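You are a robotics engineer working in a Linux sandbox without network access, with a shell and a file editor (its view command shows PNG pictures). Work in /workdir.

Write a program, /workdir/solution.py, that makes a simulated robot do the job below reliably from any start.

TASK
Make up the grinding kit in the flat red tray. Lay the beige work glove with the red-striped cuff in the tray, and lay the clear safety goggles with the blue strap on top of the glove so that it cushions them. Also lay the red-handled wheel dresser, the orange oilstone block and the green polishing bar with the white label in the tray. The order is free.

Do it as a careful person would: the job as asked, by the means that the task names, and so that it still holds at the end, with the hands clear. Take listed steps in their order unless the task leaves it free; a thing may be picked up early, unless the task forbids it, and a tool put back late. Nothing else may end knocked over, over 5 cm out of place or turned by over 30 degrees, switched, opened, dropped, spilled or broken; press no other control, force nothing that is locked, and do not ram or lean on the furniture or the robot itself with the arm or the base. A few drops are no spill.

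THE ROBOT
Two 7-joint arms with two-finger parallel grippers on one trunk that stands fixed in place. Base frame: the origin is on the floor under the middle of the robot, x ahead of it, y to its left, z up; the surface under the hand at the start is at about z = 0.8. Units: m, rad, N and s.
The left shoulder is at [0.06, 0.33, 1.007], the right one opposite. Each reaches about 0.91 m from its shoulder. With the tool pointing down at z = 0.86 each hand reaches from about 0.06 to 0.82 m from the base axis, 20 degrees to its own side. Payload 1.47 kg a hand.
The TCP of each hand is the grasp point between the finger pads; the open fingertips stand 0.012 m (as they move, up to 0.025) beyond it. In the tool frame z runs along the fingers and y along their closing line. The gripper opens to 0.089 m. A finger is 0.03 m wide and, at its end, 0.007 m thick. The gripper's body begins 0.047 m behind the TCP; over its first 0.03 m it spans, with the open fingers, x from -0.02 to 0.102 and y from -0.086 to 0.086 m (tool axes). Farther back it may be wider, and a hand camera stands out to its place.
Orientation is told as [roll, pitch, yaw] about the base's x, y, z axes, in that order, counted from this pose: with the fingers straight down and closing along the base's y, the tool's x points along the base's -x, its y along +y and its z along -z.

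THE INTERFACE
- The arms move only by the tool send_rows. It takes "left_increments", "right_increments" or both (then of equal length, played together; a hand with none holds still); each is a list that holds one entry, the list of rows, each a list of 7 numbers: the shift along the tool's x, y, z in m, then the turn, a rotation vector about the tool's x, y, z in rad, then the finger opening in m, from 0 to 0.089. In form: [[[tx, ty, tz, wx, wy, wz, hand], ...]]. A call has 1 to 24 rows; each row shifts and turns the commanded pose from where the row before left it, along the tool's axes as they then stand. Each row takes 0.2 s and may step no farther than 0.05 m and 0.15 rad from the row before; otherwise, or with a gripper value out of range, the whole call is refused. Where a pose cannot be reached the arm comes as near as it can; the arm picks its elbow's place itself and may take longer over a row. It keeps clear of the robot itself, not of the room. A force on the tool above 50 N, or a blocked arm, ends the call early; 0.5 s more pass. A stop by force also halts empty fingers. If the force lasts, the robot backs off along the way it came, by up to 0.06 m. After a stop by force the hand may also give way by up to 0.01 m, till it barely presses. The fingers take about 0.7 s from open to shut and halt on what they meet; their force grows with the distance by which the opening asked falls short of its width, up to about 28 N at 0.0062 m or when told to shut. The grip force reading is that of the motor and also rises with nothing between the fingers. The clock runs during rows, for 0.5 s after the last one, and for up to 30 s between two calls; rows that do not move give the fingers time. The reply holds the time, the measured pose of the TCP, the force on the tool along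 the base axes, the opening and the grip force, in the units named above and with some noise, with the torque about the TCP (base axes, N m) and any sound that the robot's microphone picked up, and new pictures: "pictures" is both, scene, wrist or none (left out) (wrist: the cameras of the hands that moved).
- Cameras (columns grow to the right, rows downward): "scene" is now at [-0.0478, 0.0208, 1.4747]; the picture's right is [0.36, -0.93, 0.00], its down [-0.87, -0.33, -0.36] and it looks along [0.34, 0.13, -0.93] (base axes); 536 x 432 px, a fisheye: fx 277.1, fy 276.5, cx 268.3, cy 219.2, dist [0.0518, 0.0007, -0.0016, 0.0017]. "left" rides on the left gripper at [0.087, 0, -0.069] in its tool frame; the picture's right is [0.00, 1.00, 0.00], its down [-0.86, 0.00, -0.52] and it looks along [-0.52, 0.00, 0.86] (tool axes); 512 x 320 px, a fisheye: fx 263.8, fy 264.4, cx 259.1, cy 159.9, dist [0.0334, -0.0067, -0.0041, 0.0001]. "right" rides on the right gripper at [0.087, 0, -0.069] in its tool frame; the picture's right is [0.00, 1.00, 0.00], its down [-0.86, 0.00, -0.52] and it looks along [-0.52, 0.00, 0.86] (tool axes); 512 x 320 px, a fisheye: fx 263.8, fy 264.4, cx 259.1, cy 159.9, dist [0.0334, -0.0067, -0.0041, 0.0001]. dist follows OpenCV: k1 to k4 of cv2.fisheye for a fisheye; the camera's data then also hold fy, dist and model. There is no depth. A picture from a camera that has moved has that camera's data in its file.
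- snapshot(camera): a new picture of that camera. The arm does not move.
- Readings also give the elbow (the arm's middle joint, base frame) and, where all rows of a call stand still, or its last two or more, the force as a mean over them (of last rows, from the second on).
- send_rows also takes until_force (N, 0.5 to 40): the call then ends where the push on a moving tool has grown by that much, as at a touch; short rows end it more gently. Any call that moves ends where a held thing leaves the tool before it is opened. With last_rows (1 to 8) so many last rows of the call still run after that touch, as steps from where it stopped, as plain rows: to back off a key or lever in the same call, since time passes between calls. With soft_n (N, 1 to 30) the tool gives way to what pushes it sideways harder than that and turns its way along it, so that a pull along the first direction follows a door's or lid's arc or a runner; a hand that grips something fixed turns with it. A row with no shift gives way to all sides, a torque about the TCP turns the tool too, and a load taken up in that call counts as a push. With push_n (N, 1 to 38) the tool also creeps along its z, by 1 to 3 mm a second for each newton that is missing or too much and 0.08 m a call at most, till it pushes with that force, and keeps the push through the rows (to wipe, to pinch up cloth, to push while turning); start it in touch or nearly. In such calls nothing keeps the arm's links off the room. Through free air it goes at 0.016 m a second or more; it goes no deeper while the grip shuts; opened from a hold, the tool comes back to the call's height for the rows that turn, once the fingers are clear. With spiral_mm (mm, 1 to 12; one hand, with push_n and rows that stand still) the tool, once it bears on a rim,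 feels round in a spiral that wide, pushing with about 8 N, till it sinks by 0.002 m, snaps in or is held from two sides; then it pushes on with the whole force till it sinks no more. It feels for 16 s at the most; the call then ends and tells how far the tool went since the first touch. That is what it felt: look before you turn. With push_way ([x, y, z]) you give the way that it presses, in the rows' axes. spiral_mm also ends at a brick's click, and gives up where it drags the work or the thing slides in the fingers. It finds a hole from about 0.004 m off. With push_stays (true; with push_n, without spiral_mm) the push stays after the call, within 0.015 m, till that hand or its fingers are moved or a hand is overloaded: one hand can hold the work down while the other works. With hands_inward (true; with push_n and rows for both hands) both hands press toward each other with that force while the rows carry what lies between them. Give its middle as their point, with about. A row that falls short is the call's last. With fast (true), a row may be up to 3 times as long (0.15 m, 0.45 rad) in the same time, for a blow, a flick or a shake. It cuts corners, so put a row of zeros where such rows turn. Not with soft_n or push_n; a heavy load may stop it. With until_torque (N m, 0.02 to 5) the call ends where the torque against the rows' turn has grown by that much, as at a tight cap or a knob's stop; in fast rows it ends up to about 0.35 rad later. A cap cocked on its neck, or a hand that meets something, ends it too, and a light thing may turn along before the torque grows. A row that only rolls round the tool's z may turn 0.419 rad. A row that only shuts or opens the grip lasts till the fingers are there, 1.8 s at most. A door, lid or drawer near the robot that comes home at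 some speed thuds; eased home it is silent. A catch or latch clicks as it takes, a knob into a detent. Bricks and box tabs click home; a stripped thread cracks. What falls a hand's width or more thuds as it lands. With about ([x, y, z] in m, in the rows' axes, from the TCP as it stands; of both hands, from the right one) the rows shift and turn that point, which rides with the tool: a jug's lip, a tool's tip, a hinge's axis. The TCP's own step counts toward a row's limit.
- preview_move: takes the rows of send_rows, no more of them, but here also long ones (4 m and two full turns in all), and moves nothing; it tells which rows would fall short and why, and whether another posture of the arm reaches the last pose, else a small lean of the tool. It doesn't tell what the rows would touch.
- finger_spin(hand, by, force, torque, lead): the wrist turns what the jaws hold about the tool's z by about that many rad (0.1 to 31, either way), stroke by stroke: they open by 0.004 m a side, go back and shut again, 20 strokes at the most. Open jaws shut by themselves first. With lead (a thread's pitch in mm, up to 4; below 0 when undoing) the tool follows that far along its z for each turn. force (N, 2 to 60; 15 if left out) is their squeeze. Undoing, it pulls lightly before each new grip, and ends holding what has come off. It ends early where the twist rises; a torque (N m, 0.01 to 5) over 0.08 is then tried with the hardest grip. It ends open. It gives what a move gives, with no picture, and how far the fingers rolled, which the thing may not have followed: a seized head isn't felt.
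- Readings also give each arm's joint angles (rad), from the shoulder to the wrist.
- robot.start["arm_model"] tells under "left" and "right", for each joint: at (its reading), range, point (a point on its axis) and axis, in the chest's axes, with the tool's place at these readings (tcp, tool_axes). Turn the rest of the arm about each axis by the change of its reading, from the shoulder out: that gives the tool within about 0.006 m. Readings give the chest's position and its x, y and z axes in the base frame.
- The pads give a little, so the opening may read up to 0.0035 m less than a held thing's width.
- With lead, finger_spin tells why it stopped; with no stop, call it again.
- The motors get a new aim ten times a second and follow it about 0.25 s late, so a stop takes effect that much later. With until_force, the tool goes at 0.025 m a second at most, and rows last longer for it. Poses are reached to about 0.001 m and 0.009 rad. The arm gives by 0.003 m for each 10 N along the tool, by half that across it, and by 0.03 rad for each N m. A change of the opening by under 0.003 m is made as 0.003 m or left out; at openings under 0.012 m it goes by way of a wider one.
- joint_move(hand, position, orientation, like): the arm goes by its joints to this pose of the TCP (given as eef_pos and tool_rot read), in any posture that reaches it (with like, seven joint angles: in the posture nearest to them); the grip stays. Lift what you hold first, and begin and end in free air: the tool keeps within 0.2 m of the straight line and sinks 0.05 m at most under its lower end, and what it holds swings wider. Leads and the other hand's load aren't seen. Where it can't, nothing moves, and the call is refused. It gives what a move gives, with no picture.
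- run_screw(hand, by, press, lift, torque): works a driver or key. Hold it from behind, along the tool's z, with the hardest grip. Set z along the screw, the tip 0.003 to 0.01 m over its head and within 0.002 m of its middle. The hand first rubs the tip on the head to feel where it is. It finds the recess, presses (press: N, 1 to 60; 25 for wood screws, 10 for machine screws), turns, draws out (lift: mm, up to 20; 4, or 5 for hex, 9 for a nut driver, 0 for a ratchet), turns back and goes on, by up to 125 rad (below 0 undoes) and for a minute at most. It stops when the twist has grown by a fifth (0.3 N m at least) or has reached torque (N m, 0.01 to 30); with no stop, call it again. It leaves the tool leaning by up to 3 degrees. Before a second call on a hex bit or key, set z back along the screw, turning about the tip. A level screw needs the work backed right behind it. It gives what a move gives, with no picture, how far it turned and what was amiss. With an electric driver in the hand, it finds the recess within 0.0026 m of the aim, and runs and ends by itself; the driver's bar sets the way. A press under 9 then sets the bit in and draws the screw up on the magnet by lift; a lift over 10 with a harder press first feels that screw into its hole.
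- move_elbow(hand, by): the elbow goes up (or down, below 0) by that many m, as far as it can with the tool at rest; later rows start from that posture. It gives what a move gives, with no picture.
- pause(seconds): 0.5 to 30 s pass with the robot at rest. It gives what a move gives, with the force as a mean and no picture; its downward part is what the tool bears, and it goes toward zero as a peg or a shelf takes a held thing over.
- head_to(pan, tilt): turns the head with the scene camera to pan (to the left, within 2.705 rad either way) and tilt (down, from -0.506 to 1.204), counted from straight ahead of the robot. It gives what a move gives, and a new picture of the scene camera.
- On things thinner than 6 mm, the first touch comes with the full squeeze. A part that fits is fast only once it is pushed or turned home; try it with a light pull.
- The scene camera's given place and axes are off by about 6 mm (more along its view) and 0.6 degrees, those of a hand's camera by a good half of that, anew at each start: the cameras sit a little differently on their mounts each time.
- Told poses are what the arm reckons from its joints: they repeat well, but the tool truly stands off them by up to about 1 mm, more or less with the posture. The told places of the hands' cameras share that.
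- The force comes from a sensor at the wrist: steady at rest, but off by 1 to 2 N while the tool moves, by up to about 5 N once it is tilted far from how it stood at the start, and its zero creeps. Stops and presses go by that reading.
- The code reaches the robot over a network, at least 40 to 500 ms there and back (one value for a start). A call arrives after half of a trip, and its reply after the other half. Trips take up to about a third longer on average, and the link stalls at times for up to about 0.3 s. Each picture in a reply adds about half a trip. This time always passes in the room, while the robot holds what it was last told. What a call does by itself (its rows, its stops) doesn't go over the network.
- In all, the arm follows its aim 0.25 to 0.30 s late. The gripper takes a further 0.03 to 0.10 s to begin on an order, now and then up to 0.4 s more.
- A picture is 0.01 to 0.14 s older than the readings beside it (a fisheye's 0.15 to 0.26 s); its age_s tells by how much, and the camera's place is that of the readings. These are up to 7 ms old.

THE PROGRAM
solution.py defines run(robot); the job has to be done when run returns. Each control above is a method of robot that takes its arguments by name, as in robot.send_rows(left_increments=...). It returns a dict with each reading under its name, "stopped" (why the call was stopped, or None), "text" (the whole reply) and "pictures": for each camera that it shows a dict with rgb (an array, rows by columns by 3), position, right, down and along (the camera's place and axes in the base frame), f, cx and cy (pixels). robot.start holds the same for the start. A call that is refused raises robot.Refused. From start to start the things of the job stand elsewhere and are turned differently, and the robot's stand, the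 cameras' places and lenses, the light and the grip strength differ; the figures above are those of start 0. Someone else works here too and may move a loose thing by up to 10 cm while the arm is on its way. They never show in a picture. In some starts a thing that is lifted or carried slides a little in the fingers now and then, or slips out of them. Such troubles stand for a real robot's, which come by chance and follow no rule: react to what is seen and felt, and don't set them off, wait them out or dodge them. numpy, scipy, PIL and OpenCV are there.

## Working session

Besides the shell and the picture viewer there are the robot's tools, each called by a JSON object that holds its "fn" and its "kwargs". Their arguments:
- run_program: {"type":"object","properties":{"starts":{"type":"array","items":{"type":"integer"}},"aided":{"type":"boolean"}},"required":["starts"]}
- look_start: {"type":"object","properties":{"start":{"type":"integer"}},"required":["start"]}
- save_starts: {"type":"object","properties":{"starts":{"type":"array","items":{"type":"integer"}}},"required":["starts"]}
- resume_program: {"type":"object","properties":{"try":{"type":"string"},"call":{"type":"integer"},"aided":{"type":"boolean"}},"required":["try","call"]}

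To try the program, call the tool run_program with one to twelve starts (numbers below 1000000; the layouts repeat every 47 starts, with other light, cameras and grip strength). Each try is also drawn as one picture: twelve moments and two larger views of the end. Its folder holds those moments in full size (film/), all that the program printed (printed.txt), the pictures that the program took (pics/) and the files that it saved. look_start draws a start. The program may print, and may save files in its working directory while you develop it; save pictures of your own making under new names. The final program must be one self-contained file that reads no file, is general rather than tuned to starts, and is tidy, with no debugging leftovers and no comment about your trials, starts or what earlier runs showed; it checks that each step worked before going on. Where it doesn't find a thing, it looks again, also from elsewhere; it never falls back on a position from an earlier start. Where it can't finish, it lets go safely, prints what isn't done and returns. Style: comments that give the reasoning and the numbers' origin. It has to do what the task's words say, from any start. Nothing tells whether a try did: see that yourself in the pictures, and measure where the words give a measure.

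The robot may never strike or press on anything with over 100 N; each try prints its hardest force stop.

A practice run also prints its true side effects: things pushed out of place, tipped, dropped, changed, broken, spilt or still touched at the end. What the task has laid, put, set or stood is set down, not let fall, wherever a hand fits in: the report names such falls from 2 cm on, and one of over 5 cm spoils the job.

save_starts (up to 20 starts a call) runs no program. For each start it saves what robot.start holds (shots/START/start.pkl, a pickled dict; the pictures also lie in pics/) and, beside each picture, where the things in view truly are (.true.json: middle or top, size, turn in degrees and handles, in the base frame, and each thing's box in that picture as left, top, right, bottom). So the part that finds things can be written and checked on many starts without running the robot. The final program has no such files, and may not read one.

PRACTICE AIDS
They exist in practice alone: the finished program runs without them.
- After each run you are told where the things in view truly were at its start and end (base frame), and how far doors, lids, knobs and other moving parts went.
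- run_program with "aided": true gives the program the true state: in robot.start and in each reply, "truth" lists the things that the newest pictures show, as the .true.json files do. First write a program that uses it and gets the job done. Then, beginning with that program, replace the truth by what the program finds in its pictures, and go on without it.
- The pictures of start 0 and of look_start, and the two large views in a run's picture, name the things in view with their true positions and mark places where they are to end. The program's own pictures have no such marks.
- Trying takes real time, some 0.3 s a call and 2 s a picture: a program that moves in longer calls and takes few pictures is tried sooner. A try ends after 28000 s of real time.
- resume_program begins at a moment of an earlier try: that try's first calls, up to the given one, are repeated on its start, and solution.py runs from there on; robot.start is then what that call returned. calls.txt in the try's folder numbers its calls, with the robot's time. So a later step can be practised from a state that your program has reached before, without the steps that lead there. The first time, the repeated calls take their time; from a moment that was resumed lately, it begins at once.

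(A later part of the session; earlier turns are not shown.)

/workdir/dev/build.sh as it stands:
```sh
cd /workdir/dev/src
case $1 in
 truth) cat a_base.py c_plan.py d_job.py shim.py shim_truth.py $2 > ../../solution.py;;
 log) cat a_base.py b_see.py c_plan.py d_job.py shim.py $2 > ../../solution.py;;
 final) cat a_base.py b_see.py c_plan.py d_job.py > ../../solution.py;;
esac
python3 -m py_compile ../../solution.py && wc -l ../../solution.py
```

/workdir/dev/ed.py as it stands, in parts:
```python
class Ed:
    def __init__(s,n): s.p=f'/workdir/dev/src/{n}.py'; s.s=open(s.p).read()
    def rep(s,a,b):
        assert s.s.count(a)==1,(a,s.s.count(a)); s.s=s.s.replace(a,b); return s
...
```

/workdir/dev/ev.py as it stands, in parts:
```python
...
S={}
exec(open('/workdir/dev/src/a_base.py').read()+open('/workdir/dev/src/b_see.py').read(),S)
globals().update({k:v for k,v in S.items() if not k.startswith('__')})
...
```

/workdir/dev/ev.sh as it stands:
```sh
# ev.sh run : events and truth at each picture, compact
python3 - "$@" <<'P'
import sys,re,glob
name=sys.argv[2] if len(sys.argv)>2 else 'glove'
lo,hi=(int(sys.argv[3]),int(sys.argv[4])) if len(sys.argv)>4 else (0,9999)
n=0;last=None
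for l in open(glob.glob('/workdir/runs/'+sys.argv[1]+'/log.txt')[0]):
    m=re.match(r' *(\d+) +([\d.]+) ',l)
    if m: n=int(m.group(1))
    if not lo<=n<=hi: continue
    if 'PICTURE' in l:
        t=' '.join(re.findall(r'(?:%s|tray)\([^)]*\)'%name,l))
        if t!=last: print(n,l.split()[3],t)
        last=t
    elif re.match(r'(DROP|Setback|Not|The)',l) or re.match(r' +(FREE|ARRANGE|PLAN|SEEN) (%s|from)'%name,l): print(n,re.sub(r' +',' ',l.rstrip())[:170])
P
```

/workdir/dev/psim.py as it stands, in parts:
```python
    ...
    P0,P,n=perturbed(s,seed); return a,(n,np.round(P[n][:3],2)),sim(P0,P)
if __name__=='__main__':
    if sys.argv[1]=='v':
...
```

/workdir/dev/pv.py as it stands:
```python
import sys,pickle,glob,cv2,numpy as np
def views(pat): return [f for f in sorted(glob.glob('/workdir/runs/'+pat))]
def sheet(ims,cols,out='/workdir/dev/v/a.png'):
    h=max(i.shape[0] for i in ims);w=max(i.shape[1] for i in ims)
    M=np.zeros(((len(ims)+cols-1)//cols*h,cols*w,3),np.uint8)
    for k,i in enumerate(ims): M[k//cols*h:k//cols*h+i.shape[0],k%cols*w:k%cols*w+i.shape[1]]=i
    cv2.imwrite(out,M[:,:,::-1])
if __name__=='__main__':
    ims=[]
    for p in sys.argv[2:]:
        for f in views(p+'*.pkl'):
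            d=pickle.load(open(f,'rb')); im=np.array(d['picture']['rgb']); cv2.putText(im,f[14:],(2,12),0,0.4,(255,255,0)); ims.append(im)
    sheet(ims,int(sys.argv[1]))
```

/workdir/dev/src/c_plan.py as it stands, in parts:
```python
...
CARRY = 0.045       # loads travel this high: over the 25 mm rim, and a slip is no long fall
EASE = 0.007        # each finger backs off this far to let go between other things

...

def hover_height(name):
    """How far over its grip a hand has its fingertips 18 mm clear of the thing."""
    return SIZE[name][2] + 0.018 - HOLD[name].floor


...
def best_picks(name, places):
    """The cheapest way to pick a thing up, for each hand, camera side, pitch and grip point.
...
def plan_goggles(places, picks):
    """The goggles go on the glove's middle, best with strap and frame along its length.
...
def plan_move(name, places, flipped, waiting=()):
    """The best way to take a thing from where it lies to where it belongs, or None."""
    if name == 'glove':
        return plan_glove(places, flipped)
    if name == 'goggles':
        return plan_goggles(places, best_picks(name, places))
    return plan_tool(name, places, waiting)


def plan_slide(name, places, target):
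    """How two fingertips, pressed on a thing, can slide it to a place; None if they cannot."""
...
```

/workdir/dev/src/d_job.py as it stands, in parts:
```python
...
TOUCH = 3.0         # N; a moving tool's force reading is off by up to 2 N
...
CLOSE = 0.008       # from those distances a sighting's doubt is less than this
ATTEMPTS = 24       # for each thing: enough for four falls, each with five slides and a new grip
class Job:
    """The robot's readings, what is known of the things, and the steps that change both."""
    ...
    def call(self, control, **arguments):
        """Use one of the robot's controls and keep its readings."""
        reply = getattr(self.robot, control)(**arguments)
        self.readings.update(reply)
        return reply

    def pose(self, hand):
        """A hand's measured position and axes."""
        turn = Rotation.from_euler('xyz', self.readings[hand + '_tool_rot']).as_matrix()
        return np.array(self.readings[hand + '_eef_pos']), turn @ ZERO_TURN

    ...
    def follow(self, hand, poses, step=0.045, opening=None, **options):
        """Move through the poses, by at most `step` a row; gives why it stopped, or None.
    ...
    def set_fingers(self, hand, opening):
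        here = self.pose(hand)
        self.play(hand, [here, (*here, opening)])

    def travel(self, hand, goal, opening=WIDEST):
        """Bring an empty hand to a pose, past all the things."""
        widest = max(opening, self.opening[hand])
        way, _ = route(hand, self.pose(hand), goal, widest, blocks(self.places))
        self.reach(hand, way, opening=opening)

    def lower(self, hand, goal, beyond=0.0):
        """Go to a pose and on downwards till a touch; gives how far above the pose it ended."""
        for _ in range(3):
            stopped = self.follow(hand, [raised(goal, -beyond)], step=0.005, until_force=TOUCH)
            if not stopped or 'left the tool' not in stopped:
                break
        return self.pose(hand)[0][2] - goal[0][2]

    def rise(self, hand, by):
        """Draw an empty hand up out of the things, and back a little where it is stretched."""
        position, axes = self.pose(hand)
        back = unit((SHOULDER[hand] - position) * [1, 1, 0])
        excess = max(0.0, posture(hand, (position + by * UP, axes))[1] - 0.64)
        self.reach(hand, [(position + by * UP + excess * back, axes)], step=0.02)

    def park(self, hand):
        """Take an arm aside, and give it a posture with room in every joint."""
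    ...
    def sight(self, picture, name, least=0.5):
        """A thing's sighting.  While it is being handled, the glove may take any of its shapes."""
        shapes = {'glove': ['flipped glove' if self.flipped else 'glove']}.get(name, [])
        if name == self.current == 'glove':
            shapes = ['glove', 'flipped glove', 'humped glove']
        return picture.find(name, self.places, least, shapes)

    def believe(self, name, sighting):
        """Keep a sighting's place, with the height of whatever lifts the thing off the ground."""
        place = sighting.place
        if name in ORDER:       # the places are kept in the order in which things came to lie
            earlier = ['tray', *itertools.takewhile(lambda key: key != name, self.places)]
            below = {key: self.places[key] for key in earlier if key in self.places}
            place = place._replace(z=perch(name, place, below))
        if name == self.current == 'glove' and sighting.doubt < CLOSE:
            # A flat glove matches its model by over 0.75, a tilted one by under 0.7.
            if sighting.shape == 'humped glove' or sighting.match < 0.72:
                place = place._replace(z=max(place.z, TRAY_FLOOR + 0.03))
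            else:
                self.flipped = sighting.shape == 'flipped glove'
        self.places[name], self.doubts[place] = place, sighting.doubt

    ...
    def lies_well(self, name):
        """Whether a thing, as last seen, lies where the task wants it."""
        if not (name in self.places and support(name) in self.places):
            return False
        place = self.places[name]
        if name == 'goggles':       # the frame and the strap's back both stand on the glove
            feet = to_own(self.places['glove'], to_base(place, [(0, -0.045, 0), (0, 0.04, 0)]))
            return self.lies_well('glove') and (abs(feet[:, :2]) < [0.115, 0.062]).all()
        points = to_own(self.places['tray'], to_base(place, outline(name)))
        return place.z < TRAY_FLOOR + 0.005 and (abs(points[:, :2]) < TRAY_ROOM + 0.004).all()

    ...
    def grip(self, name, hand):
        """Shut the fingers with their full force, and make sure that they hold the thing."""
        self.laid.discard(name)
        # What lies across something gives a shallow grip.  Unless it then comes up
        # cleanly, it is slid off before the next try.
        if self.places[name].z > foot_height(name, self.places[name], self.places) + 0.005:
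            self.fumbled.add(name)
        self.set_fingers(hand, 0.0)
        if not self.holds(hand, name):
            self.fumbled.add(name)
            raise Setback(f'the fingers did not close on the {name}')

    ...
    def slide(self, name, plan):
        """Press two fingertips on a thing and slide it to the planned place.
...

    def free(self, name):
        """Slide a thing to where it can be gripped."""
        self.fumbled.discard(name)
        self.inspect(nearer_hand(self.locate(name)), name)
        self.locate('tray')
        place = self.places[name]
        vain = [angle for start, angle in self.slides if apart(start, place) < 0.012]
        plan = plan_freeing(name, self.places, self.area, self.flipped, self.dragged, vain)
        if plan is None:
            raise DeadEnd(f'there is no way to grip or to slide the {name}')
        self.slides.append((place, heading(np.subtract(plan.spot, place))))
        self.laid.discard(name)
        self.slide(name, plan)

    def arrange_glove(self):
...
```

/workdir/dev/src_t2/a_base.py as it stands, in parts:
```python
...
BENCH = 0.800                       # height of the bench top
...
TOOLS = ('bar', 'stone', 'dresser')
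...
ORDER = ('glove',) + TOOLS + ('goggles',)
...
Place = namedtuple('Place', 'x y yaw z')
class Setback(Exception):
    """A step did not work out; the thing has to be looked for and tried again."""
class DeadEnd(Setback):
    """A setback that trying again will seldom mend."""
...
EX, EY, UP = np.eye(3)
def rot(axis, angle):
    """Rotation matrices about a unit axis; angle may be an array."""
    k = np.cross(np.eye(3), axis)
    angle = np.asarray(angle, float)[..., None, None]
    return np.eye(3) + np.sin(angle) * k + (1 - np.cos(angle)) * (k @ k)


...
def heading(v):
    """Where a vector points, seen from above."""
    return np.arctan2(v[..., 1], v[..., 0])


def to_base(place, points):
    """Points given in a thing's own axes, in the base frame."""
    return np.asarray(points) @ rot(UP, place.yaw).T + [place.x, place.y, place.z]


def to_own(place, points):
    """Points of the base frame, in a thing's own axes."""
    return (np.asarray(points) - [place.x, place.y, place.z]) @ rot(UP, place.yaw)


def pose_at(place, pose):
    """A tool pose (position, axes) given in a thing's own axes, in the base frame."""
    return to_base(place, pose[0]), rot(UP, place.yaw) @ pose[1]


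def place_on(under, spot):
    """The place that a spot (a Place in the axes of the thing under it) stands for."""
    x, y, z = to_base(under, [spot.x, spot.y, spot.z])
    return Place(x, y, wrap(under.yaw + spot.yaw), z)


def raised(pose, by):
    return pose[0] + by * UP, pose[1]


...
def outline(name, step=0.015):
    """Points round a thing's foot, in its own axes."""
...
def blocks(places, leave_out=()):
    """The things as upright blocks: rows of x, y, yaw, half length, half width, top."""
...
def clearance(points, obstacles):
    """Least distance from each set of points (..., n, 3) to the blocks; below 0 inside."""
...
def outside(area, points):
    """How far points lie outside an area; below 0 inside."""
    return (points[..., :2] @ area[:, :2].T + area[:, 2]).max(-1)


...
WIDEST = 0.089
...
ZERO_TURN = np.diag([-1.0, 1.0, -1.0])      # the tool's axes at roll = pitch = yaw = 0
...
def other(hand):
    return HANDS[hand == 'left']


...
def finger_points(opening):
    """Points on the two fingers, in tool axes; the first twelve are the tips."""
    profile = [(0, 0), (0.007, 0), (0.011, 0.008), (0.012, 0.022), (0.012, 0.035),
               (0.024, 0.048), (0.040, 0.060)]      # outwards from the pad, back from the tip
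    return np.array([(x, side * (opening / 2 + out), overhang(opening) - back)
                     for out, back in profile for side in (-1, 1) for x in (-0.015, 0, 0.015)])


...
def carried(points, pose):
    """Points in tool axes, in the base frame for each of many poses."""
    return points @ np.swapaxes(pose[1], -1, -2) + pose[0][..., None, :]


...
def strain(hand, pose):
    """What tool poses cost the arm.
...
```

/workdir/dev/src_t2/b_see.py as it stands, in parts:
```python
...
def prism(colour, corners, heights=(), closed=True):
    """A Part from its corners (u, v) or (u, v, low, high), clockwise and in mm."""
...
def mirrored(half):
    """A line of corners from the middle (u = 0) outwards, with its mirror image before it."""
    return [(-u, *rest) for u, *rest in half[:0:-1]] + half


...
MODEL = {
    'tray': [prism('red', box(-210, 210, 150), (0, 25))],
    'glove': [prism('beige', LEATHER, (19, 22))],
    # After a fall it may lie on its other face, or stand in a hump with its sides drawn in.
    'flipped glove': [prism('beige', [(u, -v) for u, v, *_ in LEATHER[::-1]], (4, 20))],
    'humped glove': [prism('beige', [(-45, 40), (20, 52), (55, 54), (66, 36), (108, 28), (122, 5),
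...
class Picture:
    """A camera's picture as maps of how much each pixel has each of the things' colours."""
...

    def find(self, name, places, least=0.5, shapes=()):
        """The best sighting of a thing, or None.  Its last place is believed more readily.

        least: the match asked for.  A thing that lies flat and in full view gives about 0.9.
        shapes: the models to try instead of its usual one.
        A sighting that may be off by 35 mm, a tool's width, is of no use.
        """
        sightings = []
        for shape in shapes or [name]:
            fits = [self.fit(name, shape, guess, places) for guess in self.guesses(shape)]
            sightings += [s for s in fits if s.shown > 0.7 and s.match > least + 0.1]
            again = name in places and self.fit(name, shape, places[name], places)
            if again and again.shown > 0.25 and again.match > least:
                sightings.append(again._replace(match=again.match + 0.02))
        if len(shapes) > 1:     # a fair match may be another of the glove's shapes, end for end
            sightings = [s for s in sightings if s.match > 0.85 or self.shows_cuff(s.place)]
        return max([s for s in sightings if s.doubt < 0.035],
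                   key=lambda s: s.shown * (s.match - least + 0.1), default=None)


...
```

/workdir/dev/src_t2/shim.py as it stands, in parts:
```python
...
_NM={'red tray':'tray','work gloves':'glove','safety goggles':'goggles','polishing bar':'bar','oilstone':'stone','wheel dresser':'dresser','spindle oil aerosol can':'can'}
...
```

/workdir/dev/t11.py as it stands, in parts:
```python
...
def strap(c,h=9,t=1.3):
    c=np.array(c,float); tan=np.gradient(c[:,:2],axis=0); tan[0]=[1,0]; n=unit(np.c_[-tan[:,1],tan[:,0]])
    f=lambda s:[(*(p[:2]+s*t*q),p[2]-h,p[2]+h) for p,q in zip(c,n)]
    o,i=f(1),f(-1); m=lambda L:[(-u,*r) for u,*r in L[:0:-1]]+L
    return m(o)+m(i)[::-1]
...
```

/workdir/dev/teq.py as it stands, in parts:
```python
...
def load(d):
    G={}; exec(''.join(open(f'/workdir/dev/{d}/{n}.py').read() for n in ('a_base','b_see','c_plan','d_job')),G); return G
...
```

View /workdir/dev/v/a.png

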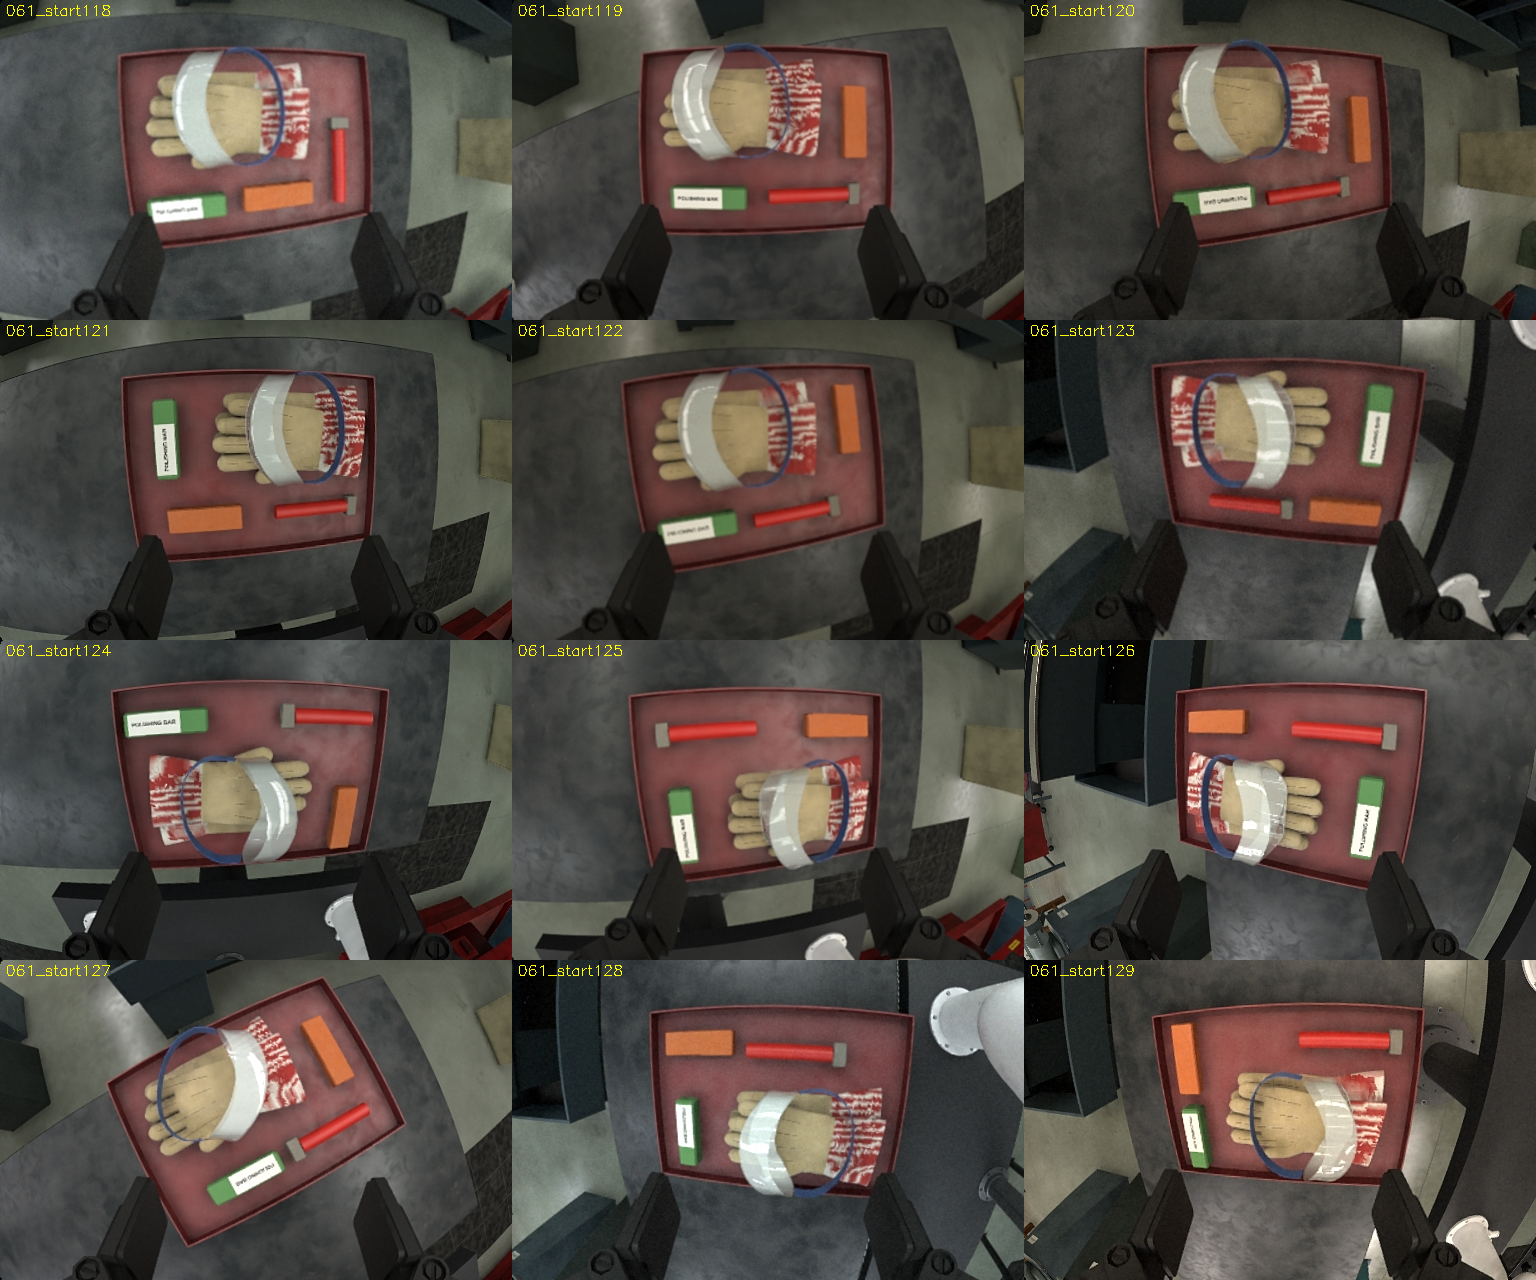

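```bash
cd /workdir && ls runs/060_start178/view_4[4-9]* | head -20; bash dev/ev.sh 060_start178 goggles 420 520 | cut -c1-200; grep -h "^DROP" runs/060_*/log.txt; cat dev/x16.py dev/x26.py
```

```text
runs/060_start178/view_452_right.pkl
runs/060_start178/view_457_left.pkl
runs/060_start178/view_463_scene.pkl
runs/060_start178/view_467_left.pkl
runs/060_start178/view_470_left.pkl
runs/060_start178/view_473_left.pkl
runs/060_start178/view_477_right.pkl
runs/060_start178/view_480_right.pkl
runs/060_start178/view_483_right.pkl
runs/060_start178/view_487_scene.pkl
runs/060_start178/view_491_left.pkl
runs/060_start178/view_494_left.pkl
runs/060_start178/view_497_left.pkl
420 right tray(0.702 -0.083 -90 z0.800-0.825 t0) goggles(0.803 0.463 172 z0.799-0.876 t1)
431  PLAN goggles [0.803 0.463 2.985 0.8 ] left cost 1.4 open 0.076 pick [0.45 0. 3.14] hold [0.45 0. 3.14] at [-0.002 -0.055 0.057] spot [-0. 0. 1.571] target 0.751 -0.037 1
436  PLAN goggles [0.802 0.463 2.989 0.8 ] left cost 1.4 open 0.076 pick [0.45 0. 3.14] hold [0.45 0. 3.14] at [-0.002 -0.055 0.057] spot [-0. 0. 1.571] target 0.751 -0.037 1
444 DROP goggles [0.771 0.148 0.911] ([0.771, 0.097, 0.865], -179.0, 6, [0.819, 0.912])
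444 Setback: .
452 right tray(0.702 -0.083 -90 z0.800-0.825 t0) goggles(0.763 0.165 -180 z0.789-0.969 t67)
452  PLAN goggles [0.771 0.148 0. 0.8 ] left cost 4.3 open 0.076 pick [0.45 0.15 0. ] hold [0.45 0.08 0. ] at [ 0.001 -0.055 0.059] spot [ 0.005 -0.002 4.189] target 0.753 -0
480 Setback: cannot find the goggles
504 Setback: cannot find the goggles
DROP goggles [0.616 0.109 0.912] ([0.68, 0.144, 0.837], -74.0, 1, [0.799, 0.876])
DROP goggles [ 0.782 -0.092  0.917] ([0.809, -0.046, 0.866], -29.0, 1, [0.828, 0.905])
DROP goggles [ 0.431 -0.044  0.914] ([0.375, -0.029, 0.86], 106.0, 22, [0.784, 0.935])
DROP goggles [0.448 0.022 0.906] ([0.501, 0.023, 0.866], -86.0, 1, [0.828, 0.905])
DROP goggles [0.671 0.04  0.911] ([0.729, 0.054, 0.847], -79.0, 15, [0.789, 0.905])
DROP goggles [0.771 0.148 0.911] ([0.771, 0.097, 0.865], -179.0, 6, [0.819, 0.912])
DROP goggles [0.706 0.049 0.912] ([0.695, 0.01, 0.85], -175.0, 12, [0.796, 0.904])
DROP goggles [0.723 0.165 0.914] ([0.727, 0.112, 0.866], 177.0, 1, [0.828, 0.905])
DROP goggles [0.702 0.063 0.913] ([0.697, 0.01, 0.866], 177.0, 1, [0.828, 0.905])
DROP goggles [0.706 0.161 0.911] ([0.706, 0.11, 0.865], 178.0, 3, [0.822, 0.909])
DROP goggles [ 0.633 -0.01   0.91 ] ([0.686, 0.0, 0.865], -81.0, 3, [0.822, 0.908])
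DROP goggles [0.764 0.206 0.917] ([0.69, 0.341, 0.837], 57.0, 1, [0.799, 0.876])

# practice only: let things fall on purpose over the rim or over other things, to test the recovery
_carry0=Job.carry
def _carry(self,name,hand,goal,load,gripped):
    rng=self.__dict__.setdefault('rng',np.random.default_rng(int(abs(np.sum(self.robot.start['pictures']['scene']['rgb'].astype(int))))+SEED))
    n=self.__dict__.setdefault('drops',dict(DROPS))
    if n.get(name,0)>0:
        n[name]-=1
        ob=blocks(self.places,[name]); first=self.pose(hand)
        way,_=route(hand,first,goal,self.width(hand),ob,load,self.area)
        fine=[]
        for a,b in zip([first]+way,way): fine+=list(zip(*between(a,b,np.arange(1,5)/4)))
        at=lambda p:load@rot(UP,heading(p[1][:,0])-heading(first[1][:,0])).T+p[0]
        gaps=np.array([clearance(at(p)*[1,1,0]+BENCH*UP,ob) for p in fine])
        w=np.where(gaps<0.012,1.0,0.03); k=rng.choice(len(fine),p=w/w.sum())
        self.follow(hand,fine[3:k:4]+[fine[k]],step=0.032)
        self.set_fingers(hand,min(WIDEST,self.width(hand)+0.012 if name!='glove' else 0.06)); self.call('pause',seconds=0.5)
        t=[t for t in self.readings.get('truth') or [] if _NM.get(t['name'])==name]
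        print('DROP',name,np.round(self.pose(hand)[0],3),t and (t[0]['centre'],t[0]['yaw'],t[0]['tilt'],t[0]['foot_top_z']))
        self.places[name]=Place(*self.pose(hand)[0][:2],0,BENCH)
        raise Setback('.')
    return _carry0(self,name,hand,goal,load,gripped)
Job.carry=_carry
SEED=3; DROPS=dict(glove=0,bar=1,stone=1,dresser=1,goggles=0)

SEED=1; DROPS=dict(goggles=1)
```

```bash
cd /workdir && python3 dev/pv.py 2 060_start178/view_452 060_start178/view_457 060_start178/view_467 060_start178/view_470; python3 - <<'P'
import pickle
d=pickle.load(open('/workdir/runs/060_start178/view_457_left.pkl','rb')); print(d['truth'].get('goggles')); print(d['picture']['position'])
P
```

```text
{'name': 'safety goggles', 'centre': [0.763, 0.165, 0.879], 'size': [0.164, 0.159, 0.076], 'yaw': -180.0, 'tilt': 67, 'foot_top_z': [0.789, 0.969]}
[0.7714 0.1517 1.0892]
```

View /workdir/dev/v/a.png

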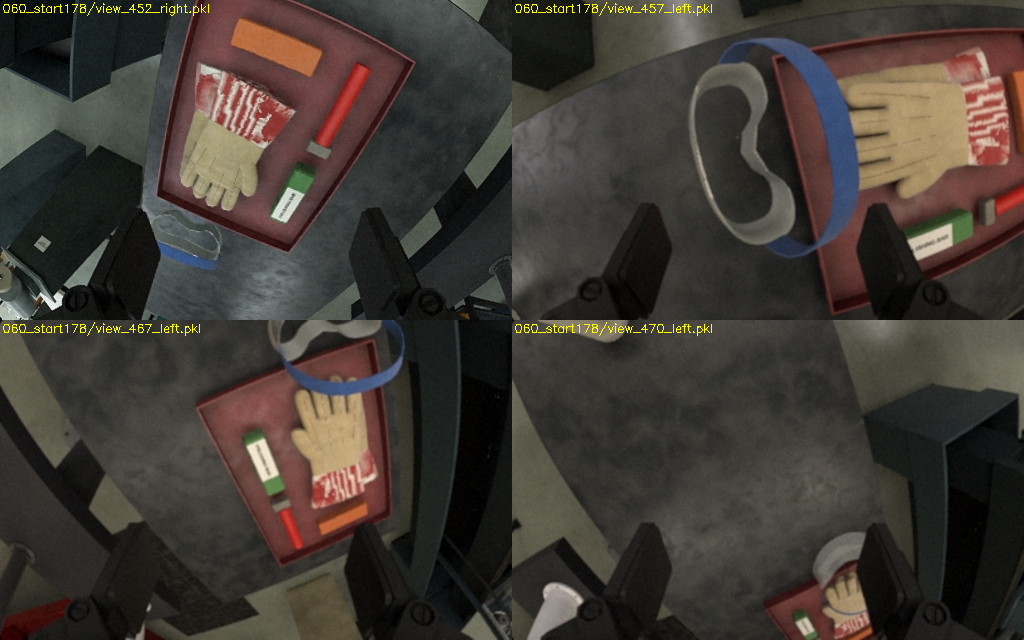

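```bash
cd /workdir/dev && cp -r src src_t3 && cat ed.py && python3 - <<'P'
from ed import Ed
with Ed('b_see') as e:
    e.rep("""    'bar': [prism('green',""", """    # After a fall on the rim they may stand on their lens: the same strap, tilted by 67 degrees.
    'tipped goggles': [
        prism('blue', mirrored([(0, 79, 137, 137), (26, 79, 137, 137), (55, 68, 129, 129),
                                (76, 53, 113, 113), (83, 36, 90, 90), (78, 21, 70, 70)])
              + mirrored([(0, 62, 144, 144), (26, 62, 144, 144), (55, 51, 136, 136),
                          (76, 37, 120, 120), (83, 20, 98, 98), (78, 4, 77, 77)])[::-1])],
    'bar': [prism('green',""")
    e.rep("""        if len(shapes) > 1:     # a fair match may be another of the glove's shapes, end for end
""","""        if 'humped glove' in shapes:    # a fair match may be another of its shapes, end for end
""")
P
cat > tg.py <<'P'
import sys,pickle,glob,numpy as np
S={}
exec(''.join(open('/workdir/dev/src/'+f).read() for f in ('a_base.py','b_see.py')),S); globals().update(S)
def pic(d):
    f=[]
    if d['camera']!='scene':
        h=d['camera']; r=d['readings']; pose=np.array(r[h+'_eef_pos']),Rotation.from_euler('xyz',r[h+'_tool_rot']).as_matrix()@ZERO_TURN
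        p=finger_points(r[h+'_width']); f=[carried(p[s*p[:,1]>0],pose) for s in(-1,1)]
    return Picture(d['picture'],d['mount'],f)
def one(f):
    d=pickle.load(open(f,'rb')); P=pic(d); pl={k:Place(*v) for k,v in d['places'].items()}
    return f,d['where'],d['truth'].get('goggles'),[P.find('goggles',pl,0.3,[s]) for s in('goggles','tipped goggles')]
if __name__=='__main__':
  for pat in sys.argv[1:]:
    for f in sorted(glob.glob('/workdir/runs/'+pat)):
        f,w,t,ss=one(f)
        print(f[14:],t and (t['centre'],t['yaw'],t['tilt']),*[s and '%.3f %.3f %d sh%.2f m%.2f d%d |'%(*s.place[:2],np.degrees(s.place.yaw),s.shown,s.match,s.doubt*1e3) for s in ss])
P
python3 tg.py '060_start178/view_4[3-9]*' ; nproc
```

```text
class Ed:
    def __init__(s,n): s.p=f'/workdir/dev/src/{n}.py'; s.s=open(s.p).read()
    def rep(s,a,b):
        assert s.s.count(a)==1,(a,s.s.count(a)); s.s=s.s.replace(a,b); return s
    def cut(s,a,b,new):
        i=s.s.index(a); j=s.s.index(b,i); s.s=s.s[:i]+new+s.s[j:]; return s
    def __enter__(s): return s
    def __exit__(s,t,*a):
        if t is None: open(s.p,'w').write(s.s)
060_start178/view_431_right.pkl ([0.803, 0.463, 0.837], 172.0, 1) 0.804 0.461 172 sh0.92 m0.69 d20 | None
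060_start178/view_436_left.pkl ([0.803, 0.463, 0.837], 172.0, 1) 0.802 0.463 171 sh1.00 m0.95 d3 | None
060_start178/view_439_left.pkl ([0.803, 0.463, 0.837], 172.0, 1) 0.802 0.463 170 sh0.80 m0.97 d2 | 0.810 0.526 160 sh0.37 m0.49 d15 |
060_start178/view_452_right.pkl ([0.763, 0.165, 0.879], -180.0, 67) None None
060_start178/view_457_left.pkl ([0.763, 0.165, 0.879], -180.0, 67) None 0.762 0.181 177 sh0.93 m0.66 d4 |
060_start178/view_463_scene.pkl ([0.763, 0.165, 0.879], -180.0, 67) None 0.757 0.175 173 sh1.00 m0.81 d16 |
060_start178/view_467_left.pkl ([0.763, 0.165, 0.879], -180.0, 67) None 0.763 0.180 -178 sh0.94 m0.82 d5 |
060_start178/view_470_left.pkl ([0.763, 0.165, 0.879], -180.0, 67) None None
060_start178/view_473_left.pkl ([0.763, 0.165, 0.879], -180.0, 67) 0.881 -0.007 -64 sh0.92 m0.48 d17 | 0.744 0.141 -93 sh0.99 m0.48 d13 |
060_start178/view_477_right.pkl ([0.763, 0.165, 0.879], -180.0, 67) None 0.716 0.181 -149 sh0.86 m0.40 d18 |
060_start178/view_480_right.pkl ([0.763, 0.165, 0.879], -180.0, 67) None None
060_start178/view_483_right.pkl ([0.763, 0.165, 0.879], -180.0, 67) None None
060_start178/view_487_scene.pkl ([0.763, 0.165, 0.879], -180.0, 67) None 0.756 0.175 173 sh1.00 m0.84 d16 |
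060_start178/view_491_left.pkl ([0.763, 0.165, 0.879], -180.0, 67) None 0.763 0.180 -178 sh0.94 m0.82 d5 |
060_start178/view_494_left.pkl ([0.763, 0.165, 0.879], -180.0, 67) None None
060_start178/view_497_left.pkl ([0.763, 0.165, 0.879], -180.0, 67) 0.882 -0.008 -63 sh0.94 m0.44 d17 | 0.744 0.142 -95 sh1.00 m0.47 d13 |
2
```

```bash
cd /workdir/dev && cat > tg2.py <<'P'
from tg import *
import multiprocessing as mp,re
cv2.setNumThreads(1)
fs=[]
for r in sorted(glob.glob('/workdir/runs/060_*')+glob.glob('/workdir/runs/061_*')):
    n=0;first=None
    for l in open(r+'/log.txt'):
        m=re.match(r' *(\d+) +([\d.]+) ',l)
        if m:n=int(m.group(1))
        if 'PLAN goggles' in l and first is None: first=n
    fs+=[f for f in sorted(glob.glob(r+'/view_*')) if int(f.split('_')[-2])>first and '178' not in r]
print(len(fs))
sc=lambda s:s.shown*(s.match-0.2) if s else 0
ms=[]
with mp.Pool(2) as p:
  for f,w,t,ss in p.imap(one,fs):
    if ss[1]: ms.append(ss[1].match)
    if sc(ss[1])>0.75*sc(ss[0]): print(f[14:],w,t and (t['centre'],t['yaw'],t['tilt']),*[s and '%.3f %.3f %d sh%.2f m%.2f d%d |'%(*s.place[:2],np.degrees(s.place.yaw),s.shown,s.match,s.doubt*1e3) for s in ss])
print(len(ms),np.percentile(ms,[50,90,100]))
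P
OMP_NUM_THREADS=1 python3 tg2.py
```

```text
148
060_start184/view_176_right.pkl view<inspect<put ([0.69, 0.341, 0.837], 57.0, 1) 0.689 0.347 55 sh1.00 m0.60 d16 | 0.640 0.228 -129 sh1.00 m0.52 d14 |
061_start126/view_124_left.pkl approach<put<attempt None None 0.474 0.492 -39 sh0.62 m0.40 d13 |
94 [0.43689642 0.53834057 0.65888012]
```

```bash
cd /workdir/dev && python3 - <<'P'
from ed import Ed
with Ed('c_plan') as e:
    e.rep("""EASE = 0.007 """, """STRAP_UP = 0.1      # goggles on their lens count as this much higher; their strap tops out at 0.144
EASE = 0.007 """)
    e.rep("""def hover_height(name):""", """def tipped(place):
    \"\"\"Whether a place is that of goggles which stand on their lens.\"\"\"
    return place.z >= BENCH + STRAP_UP


def hover_height(name):""")
    e.rep("""        return plan_goggles(places, best_picks(name, places))
    return plan_tool""", """        return None if tipped(places[name]) else plan_goggles(places, best_picks(name, places))
    return plan_tool""")
with Ed('d_job') as e:
    e.rep('''        """A thing's sighting.  While it is being handled, the glove may take any of its shapes."""
        shapes = {'glove': ['flipped glove' if self.flipped else 'glove']}.get(name, [])
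        if name == self.current == 'glove':
            shapes = ['glove', 'flipped glove', 'humped glove']
''','''        """A thing's sighting.  While it is being handled, it may take any of its shapes."""
        shapes = ['flipped glove' if name == 'glove' and self.flipped else name]
        if name == self.current:
            shapes = [shape for shape in MODEL if shape.endswith(name)]
''')
    e.rep("""        if name == self.current == 'glove' and sighting.doubt < CLOSE:
""","""        if sighting.shape == 'tipped goggles':
            place = place._replace(z=sighting.place.z + STRAP_UP)
        if name == self.current == 'glove' and sighting.doubt < CLOSE:
""")
    e.rep("""            return self.lies_well('glove') and (abs(feet[:, :2]) < [0.115, 0.062]).all()
""","""            return (self.lies_well('glove') and not tipped(place)
                    and (abs(feet[:, :2]) < [0.115, 0.062]).all())
""")
    e.rep('''    def free(self, name):
''','''    def right_goggles(self):
        """Push goggles that stand on their lens back over, by the top of their strap.

        The fingertips come down 50 mm before it and go 75 mm beyond, well past the balance.
        Only the can is tall enough to be in their way.
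        """
        start, end = (place_on(self.places['goggles'], Place(0, v, 0, 0)) for v in (-0.025, 0.1))
        tall = {name: place for name, place in self.places.items() if name == 'can'}
        plan = plan_slide('goggles', {**tall, 'goggles': start}, end)
        if plan is None:
            raise DeadEnd('there is no way to right the goggles')
        self.park(other(plan.hand))
        self.travel(plan.hand, raised(pose_at(start, plan.pick), STRAP_UP), plan.opening)
        self.lower(plan.hand, pose_at(start, plan.pick))
        self.follow(plan.hand, [pose_at(end, plan.pick)], step=0.006, until_force=TOUCH)
        self.rise(plan.hand, STRAP_UP / 2)

    def free(self, name):
''')
    e.rep("""        place = self.places[name]
        vain = [""","""        place = self.places[name]
        self.laid.discard(name)
        if tipped(place):
            return self.right_goggles()
        vain = [""")
    e.rep("""        self.laid.discard(name)
        self.slide(name, plan)
""","""        self.slide(name, plan)
""")
with Ed('b_see') as e:
    e.rep("""    def find(self, name, places, least=0.5, shapes=()):""","""    def find(self, name, places, least=0.5, shapes=()):""")
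P
cat > x27.py <<'P'

# practice only, for resumed runs: what lies well counts as laid
_put0=Job.put
def _put(self,name):
    if not self.__dict__.get('begun'):
        self.begun=True; self.laid={n for n in ORDER if self.lies_well(n)}; return
    return _put0(self,name)
Job.put=_put
P
cd /workdir && bash dev/build.sh log "../x27.py" && sed -n '440,452p' runs/060_start178/calls.txt | cut -c1-100
```

```text
1839 ../../solution.py
440 1053.8 s send_rows
441 1056.0 s send_rows
442 1057.8 s send_rows
443 1062.4 s send_rows
444 1063.6 s send_rows
445 1064.9 s pause
446 1071.7 s send_rows
447 1073.0 s send_rows
448 1075.2 s joint_move
449 1080.8 s send_rows
450 1082.1 s send_rows
451 1083.3 s pause
452 1083.5 s snapshot
```

{"fn": "resume_program", "kwargs": {"try": "060_start178", "call": 447, "aided": true}}

```text
start 178: the program ran to its end; ended at 1342 s after 115 calls; force stops 0; side effects: safety goggles was let fall 3 cm into its place; picture: runs/062_start178/film.png
truly, at the start (base frame, m): work gloves middle [0.418, 0.303, 0.813], turned 90.0 degrees; tray top [0.704, -0.066, 0.802], turned -90.0 degrees; safety goggles middle [0.803, 0.463, 0.837], turned 172.0 degrees; wheel dresser middle [0.464, -0.21, 0.812], turned 144.0 degrees; oilstone middle [0.776, -0.368, 0.81], turned 179.0 degrees; polishing bar middle [0.714, 0.298, 0.815], turned 20.0 degrees; red tray middle [0.704, -0.066, 0.812], turned -90.0 degrees
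truly, at the end (base frame, m): work gloves middle [0.767, -0.008, 0.816], turned 107.0 degrees; tray top [0.723, -0.066, 0.802], turned -89.0 degrees; safety goggles middle [0.766, 0.097, 0.864], turned 178.0 degrees; wheel dresser middle [0.603, -0.179, 0.815], turned 90.0 degrees; oilstone middle [0.719, -0.227, 0.813], turned 179.0 degrees; polishing bar middle [0.63, -0.034, 0.82], turned -89.0 degrees
Setback: there is no way to grip or to slide the glove
Setback: there is no way to grip or to slide the glove
Setback: there is no way to grip or to slide the glove
Setback: there is no way to grip or to slide the glove
Not done: glove, goggles
```

```bash
cd /workdir && ls runs | tail -3 && grep -n "PICTURE\|PLAN\|FREE\|SEEN\|Setback\|right_goggles\|ARRANGE" runs/062_start178/log.txt | sed -E 's/ (dresser|stone|bar)\([^)]*\)//g' | cut -c1-220 | head -50
```

```text
061_start128
061_start129
062_start178
3:  5 1079.5 PICTURE scene overview<survey<attempt glove(0.767 -0.008 107 z0.803-0.829 t0) tray(0.723 -0.066 -89 z0.800-0.825 t0) goggles(0.766 0.097 178 z0.822-0.905 t2)
4:      SEEN glove 0.767 -0.016 107 z0.800 shown 1.00 match 0.89 doubt 16 moved -1
5:      SEEN goggles 0.771 0.094 177 z0.826 shown 1.00 match 0.75 doubt 17 moved -1
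6:      SEEN bar 0.602 -0.013 91 z0.800 shown 1.00 match 0.61 doubt 14 moved -1
7:      SEEN stone 0.727 -0.235 1 z0.800 shown 1.00 match 1.00 doubt 17 moved -1
8:      SEEN dresser 0.614 -0.189 89 z0.800 shown 1.00 match 0.91 doubt 15 moved -1
9:  8 1083.7 PICTURE scene overview<survey<locate glove(0.767 -0.008 107 z0.803-0.829 t0) tray(0.723 -0.066 -89 z0.800-0.825 t0) goggles(0.766 0.097 178 z0.822-0.905 t2)
12: 12 1094.1 PICTURE left view<locate<calibrate glove(0.767 -0.008 107 z0.803-0.829 t0) tray(0.723 -0.066 -89 z0.800-0.825 t0) goggles(0.766 0.097 178 z0.822-0.905 t2)
13:      SEEN tray 0.718 -0.059 91 z0.800 shown 0.91 match 0.79 doubt 7 moved -1
14:      SEEN glove 0.758 -0.006 108 z0.802 shown 1.00 match 0.92 doubt 7 moved 15
15:      SEEN bar 0.595 -0.008 90 z0.802 shown 1.00 match 0.96 doubt 7 moved 9
16:      SEEN stone 0.716 -0.225 0 z0.802 shown 0.80 match 1.02 doubt 11 moved 16
17:      SEEN dresser 0.599 -0.188 90 z0.802 shown 1.00 match 0.87 doubt 10 moved 15
21: 17 1107.6 PICTURE right view<calibrate<attempt glove(0.767 -0.008 107 z0.803-0.829 t0) tray(0.723 -0.066 -89 z0.800-0.825 t0) goggles(0.766 0.097 178 z0.822-0.905 t2)
23: 20 1113.0 PICTURE right view<calibrate<attempt glove(0.767 -0.008 107 z0.803-0.829 t0) tray(0.723 -0.066 -89 z0.800-0.825 t0) goggles(0.766 0.097 178 z0.822-0.905 t2)
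25: 23 1118.5 PICTURE right view<calibrate<attempt glove(0.767 -0.008 107 z0.803-0.829 t0) tray(0.723 -0.066 -89 z0.800-0.825 t0) goggles(0.766 0.097 178 z0.822-0.905 t2)
26:      SEEN tray 0.721 -0.069 92 z0.800 shown 0.80 match 0.83 doubt 5 moved 11
27:      SEEN tray 0.724 -0.065 91 z0.800 shown 0.84 match 0.93 doubt 5 moved 8
28:      SEEN tray 0.725 -0.070 91 z0.800 shown 0.86 match 0.90 doubt 5 moved 13
30:      SEEN tray 0.729 -0.080 93 z0.800 shown 0.86 match 0.61 doubt 6 moved 26
31:      SEEN glove 0.763 -0.014 108 z0.802 shown 1.00 match 0.84 doubt 6 moved 9
32:      SEEN goggles 0.768 0.099 175 z0.828 shown 0.93 match 0.71 doubt 5 moved 7
33:      SEEN stone 0.720 -0.240 -2 z0.802 shown 1.00 match 1.02 doubt 8 moved 18
34:      SEEN dresser 0.600 -0.195 91 z0.802 shown 0.59 match 0.94 doubt 8 moved 8
35:      SEEN bar 0.590 -0.010 93 z0.802 shown 0.93 match 0.96 doubt 6 moved 10
36:      SEEN dresser 0.597 -0.186 89 z0.802 shown 0.88 match 1.02 doubt 7 moved 11
37:      SEEN tray 0.717 -0.076 91 z0.800 shown 0.86 match 0.56 doubt 5 moved 16
38:      SEEN goggles 0.764 0.078 176 z0.851 shown 0.86 match 0.78 doubt 8 moved 21
39:      SEEN bar 0.590 -0.004 92 z0.802 shown 1.00 match 0.95 doubt 8 moved 6
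43: 28 1135.0 PICTURE left view<calibrate<attempt glove(0.767 -0.008 107 z0.803-0.829 t0) tray(0.723 -0.066 -89 z0.800-0.825 t0) goggles(0.766 0.097 178 z0.822-0.905 t2)
45: 31 1142.7 PICTURE left view<calibrate<attempt glove(0.767 -0.008 107 z0.803-0.829 t0) tray(0.723 -0.066 -89 z0.800-0.825 t0) goggles(0.766 0.097 178 z0.822-0.905 t2)
47: 34 1149.5 PICTURE left view<calibrate<attempt glove(0.767 -0.008 107 z0.803-0.829 t0) tray(0.723 -0.066 -89 z0.800-0.825 t0) goggles(0.766 0.097 178 z0.822-0.905 t2)
48:      SEEN tray 0.720 -0.059 91 z0.800 shown 0.87 match 0.96 doubt 5 moved 18
49:      SEEN tray 0.726 -0.063 91 z0.800 shown 0.89 match 0.97 doubt 5 moved 16
50:      SEEN tray 0.725 -0.072 91 z0.800 shown 0.79 match 0.89 doubt 6 moved 10
52:      SEEN tray 0.721 -0.069 90 z0.800 shown 0.88 match 0.86 doubt 5 moved 9
53:      SEEN goggles 0.766 0.105 179 z0.851 shown 0.67 match 0.76 doubt 4 moved 31
54:      SEEN bar 0.595 -0.011 90 z0.802 shown 1.00 match 0.76 doubt 6 moved 11
55:      SEEN dresser 0.598 -0.191 89 z0.802 shown 1.00 match 0.96 doubt 9 moved 7
56:      SEEN goggles 0.762 0.092 169 z0.851 shown 0.76 match 0.60 doubt 5 moved 25
57:      SEEN stone 0.715 -0.228 -1 z0.802 shown 1.00 match 1.02 doubt 6 moved 8
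58:      SEEN dresser 0.598 -0.179 89 z0.802 shown 1.00 match 1.01 doubt 6 moved 6
59:      SEEN bar 0.600 -0.004 89 z0.802 shown 0.91 match 0.93 doubt 7 moved 8
60:    PLAN glove NONE [ 0.761 -0.011  1.865  0.825]
64: 39 1166.4 PICTURE right view<inspect<approach glove(0.767 -0.008 107 z0.803-0.829 t0) tray(0.723 -0.066 -89 z0.800-0.825 t0) goggles(0.766 0.097 178 z0.822-0.905 t2)
65:      SEEN goggles 0.762 0.077 176 z0.851 shown 0.93 match 0.61 doubt 6 moved 23
66:      SEEN bar 0.585 -0.010 98 z0.802 shown 0.46 match 1.01 doubt 10 moved 26
67:      SEEN stone 0.716 -0.234 0 z0.802 shown 0.38 match 1.02 doubt 6 moved 9
68:      SEEN dresser 0.597 -0.187 90 z0.802 shown 1.00 match 0.99 doubt 5 moved 10
69:    PLAN glove NONE [ 0.761 -0.012  1.901  0.825]
```

View /workdir/runs/062_start178/film.png

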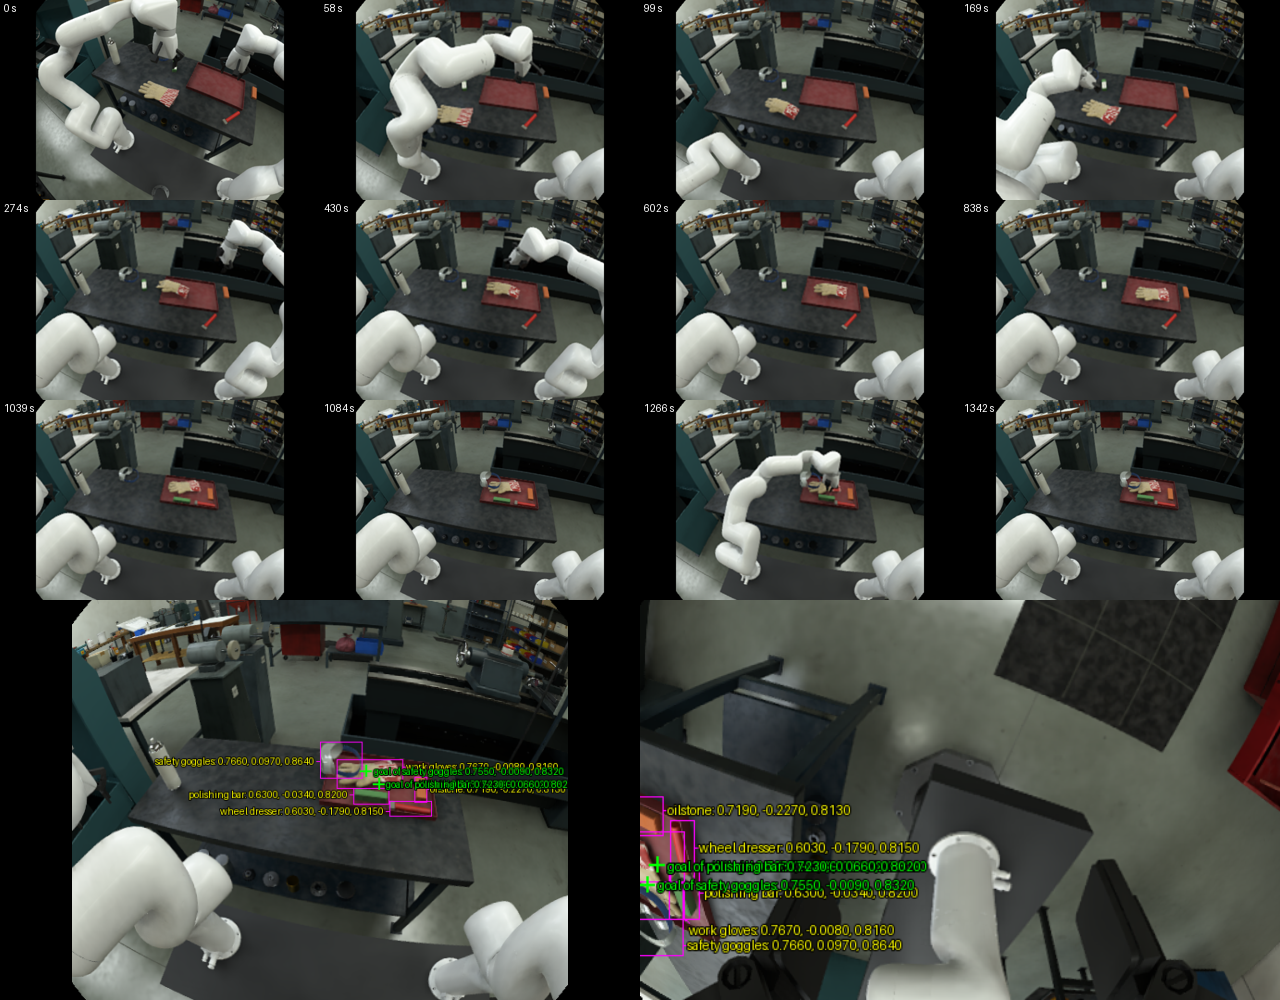

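```bash
cd /workdir && cat > dev/x28.py <<'P'

# practice only: skip the tools, and let the goggles fall with their frame just outside the rim
_put0=Job.put
def _put(self,name):
    for t in TOOLS: self.attempts[t]=ATTEMPTS
    if name in TOOLS: return
    return _put0(self,name)
Job.put=_put
_carry0=Job.carry
def _carry(self,name,hand,goal,load,gripped):
    if name=='goggles' and not self.__dict__.get('dropped'):
        self.dropped=True
        rng=np.random.default_rng(int(np.sum(self.robot.start['pictures']['scene']['rgb'].astype(int))))
        d=rng.uniform(0.016,0.03); P=self.pose(hand); c=load.mean(0)+P[0]
        here=Place(c[0],c[1],heading(load[1]-load[0]),0.0)
        own=to_own(here,P[0]),rot(UP,-here.yaw)@P[1]
        spots=[(s*(0.21-d),v,s*np.pi/2) for s in(-1,1) for v in(-0.05,0,0.05)]+[(u,s*(0.15-d),np.pi*(s>0)) for s in(-1,1) for u in(-0.1,0,0.1)]
        best=None
        for sp in spots:
            pl=place_on(self.places['tray'],Place(*sp,0))._replace(z=0.0); g=pose_at(pl,own)
            cost=strain(hand,g)+3*np.linalg.norm(g[0]-P[0])+100*max(0,outside(self.area,to_base(pl,[0,-0.1,0])))+rng.uniform(0,1)
            cost+=100*(clearance(to_base(pl._replace(z=BENCH),outline('goggles')+[0,-0.04,0]),blocks({k:v for k,v in self.places.items() if k in TOOLS+('can',)}))<0.01)
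            if best is None or cost<best[0]: best=cost,g
        _carry0(self,name,hand,best[1],load,gripped)
        self.set_fingers(hand,WIDEST); self.call('pause',seconds=0.5)
        t=[t for t in self.readings.get('truth') or [] if _NM.get(t['name'])==name]
        print('DROP',name,round(d,3),np.round(self.pose(hand)[0],3),t and (t[0]['centre'],t[0]['yaw'],t[0]['tilt'],t[0]['foot_top_z']))
        self.places[name]=Place(*self.pose(hand)[0][:2],0,BENCH)
        raise Setback('.')
    return _carry0(self,name,hand,goal,load,gripped)
Job.carry=_carry
P
bash dev/build.sh log "../x28.py"
```

```text
1862 ../../solution.py
```

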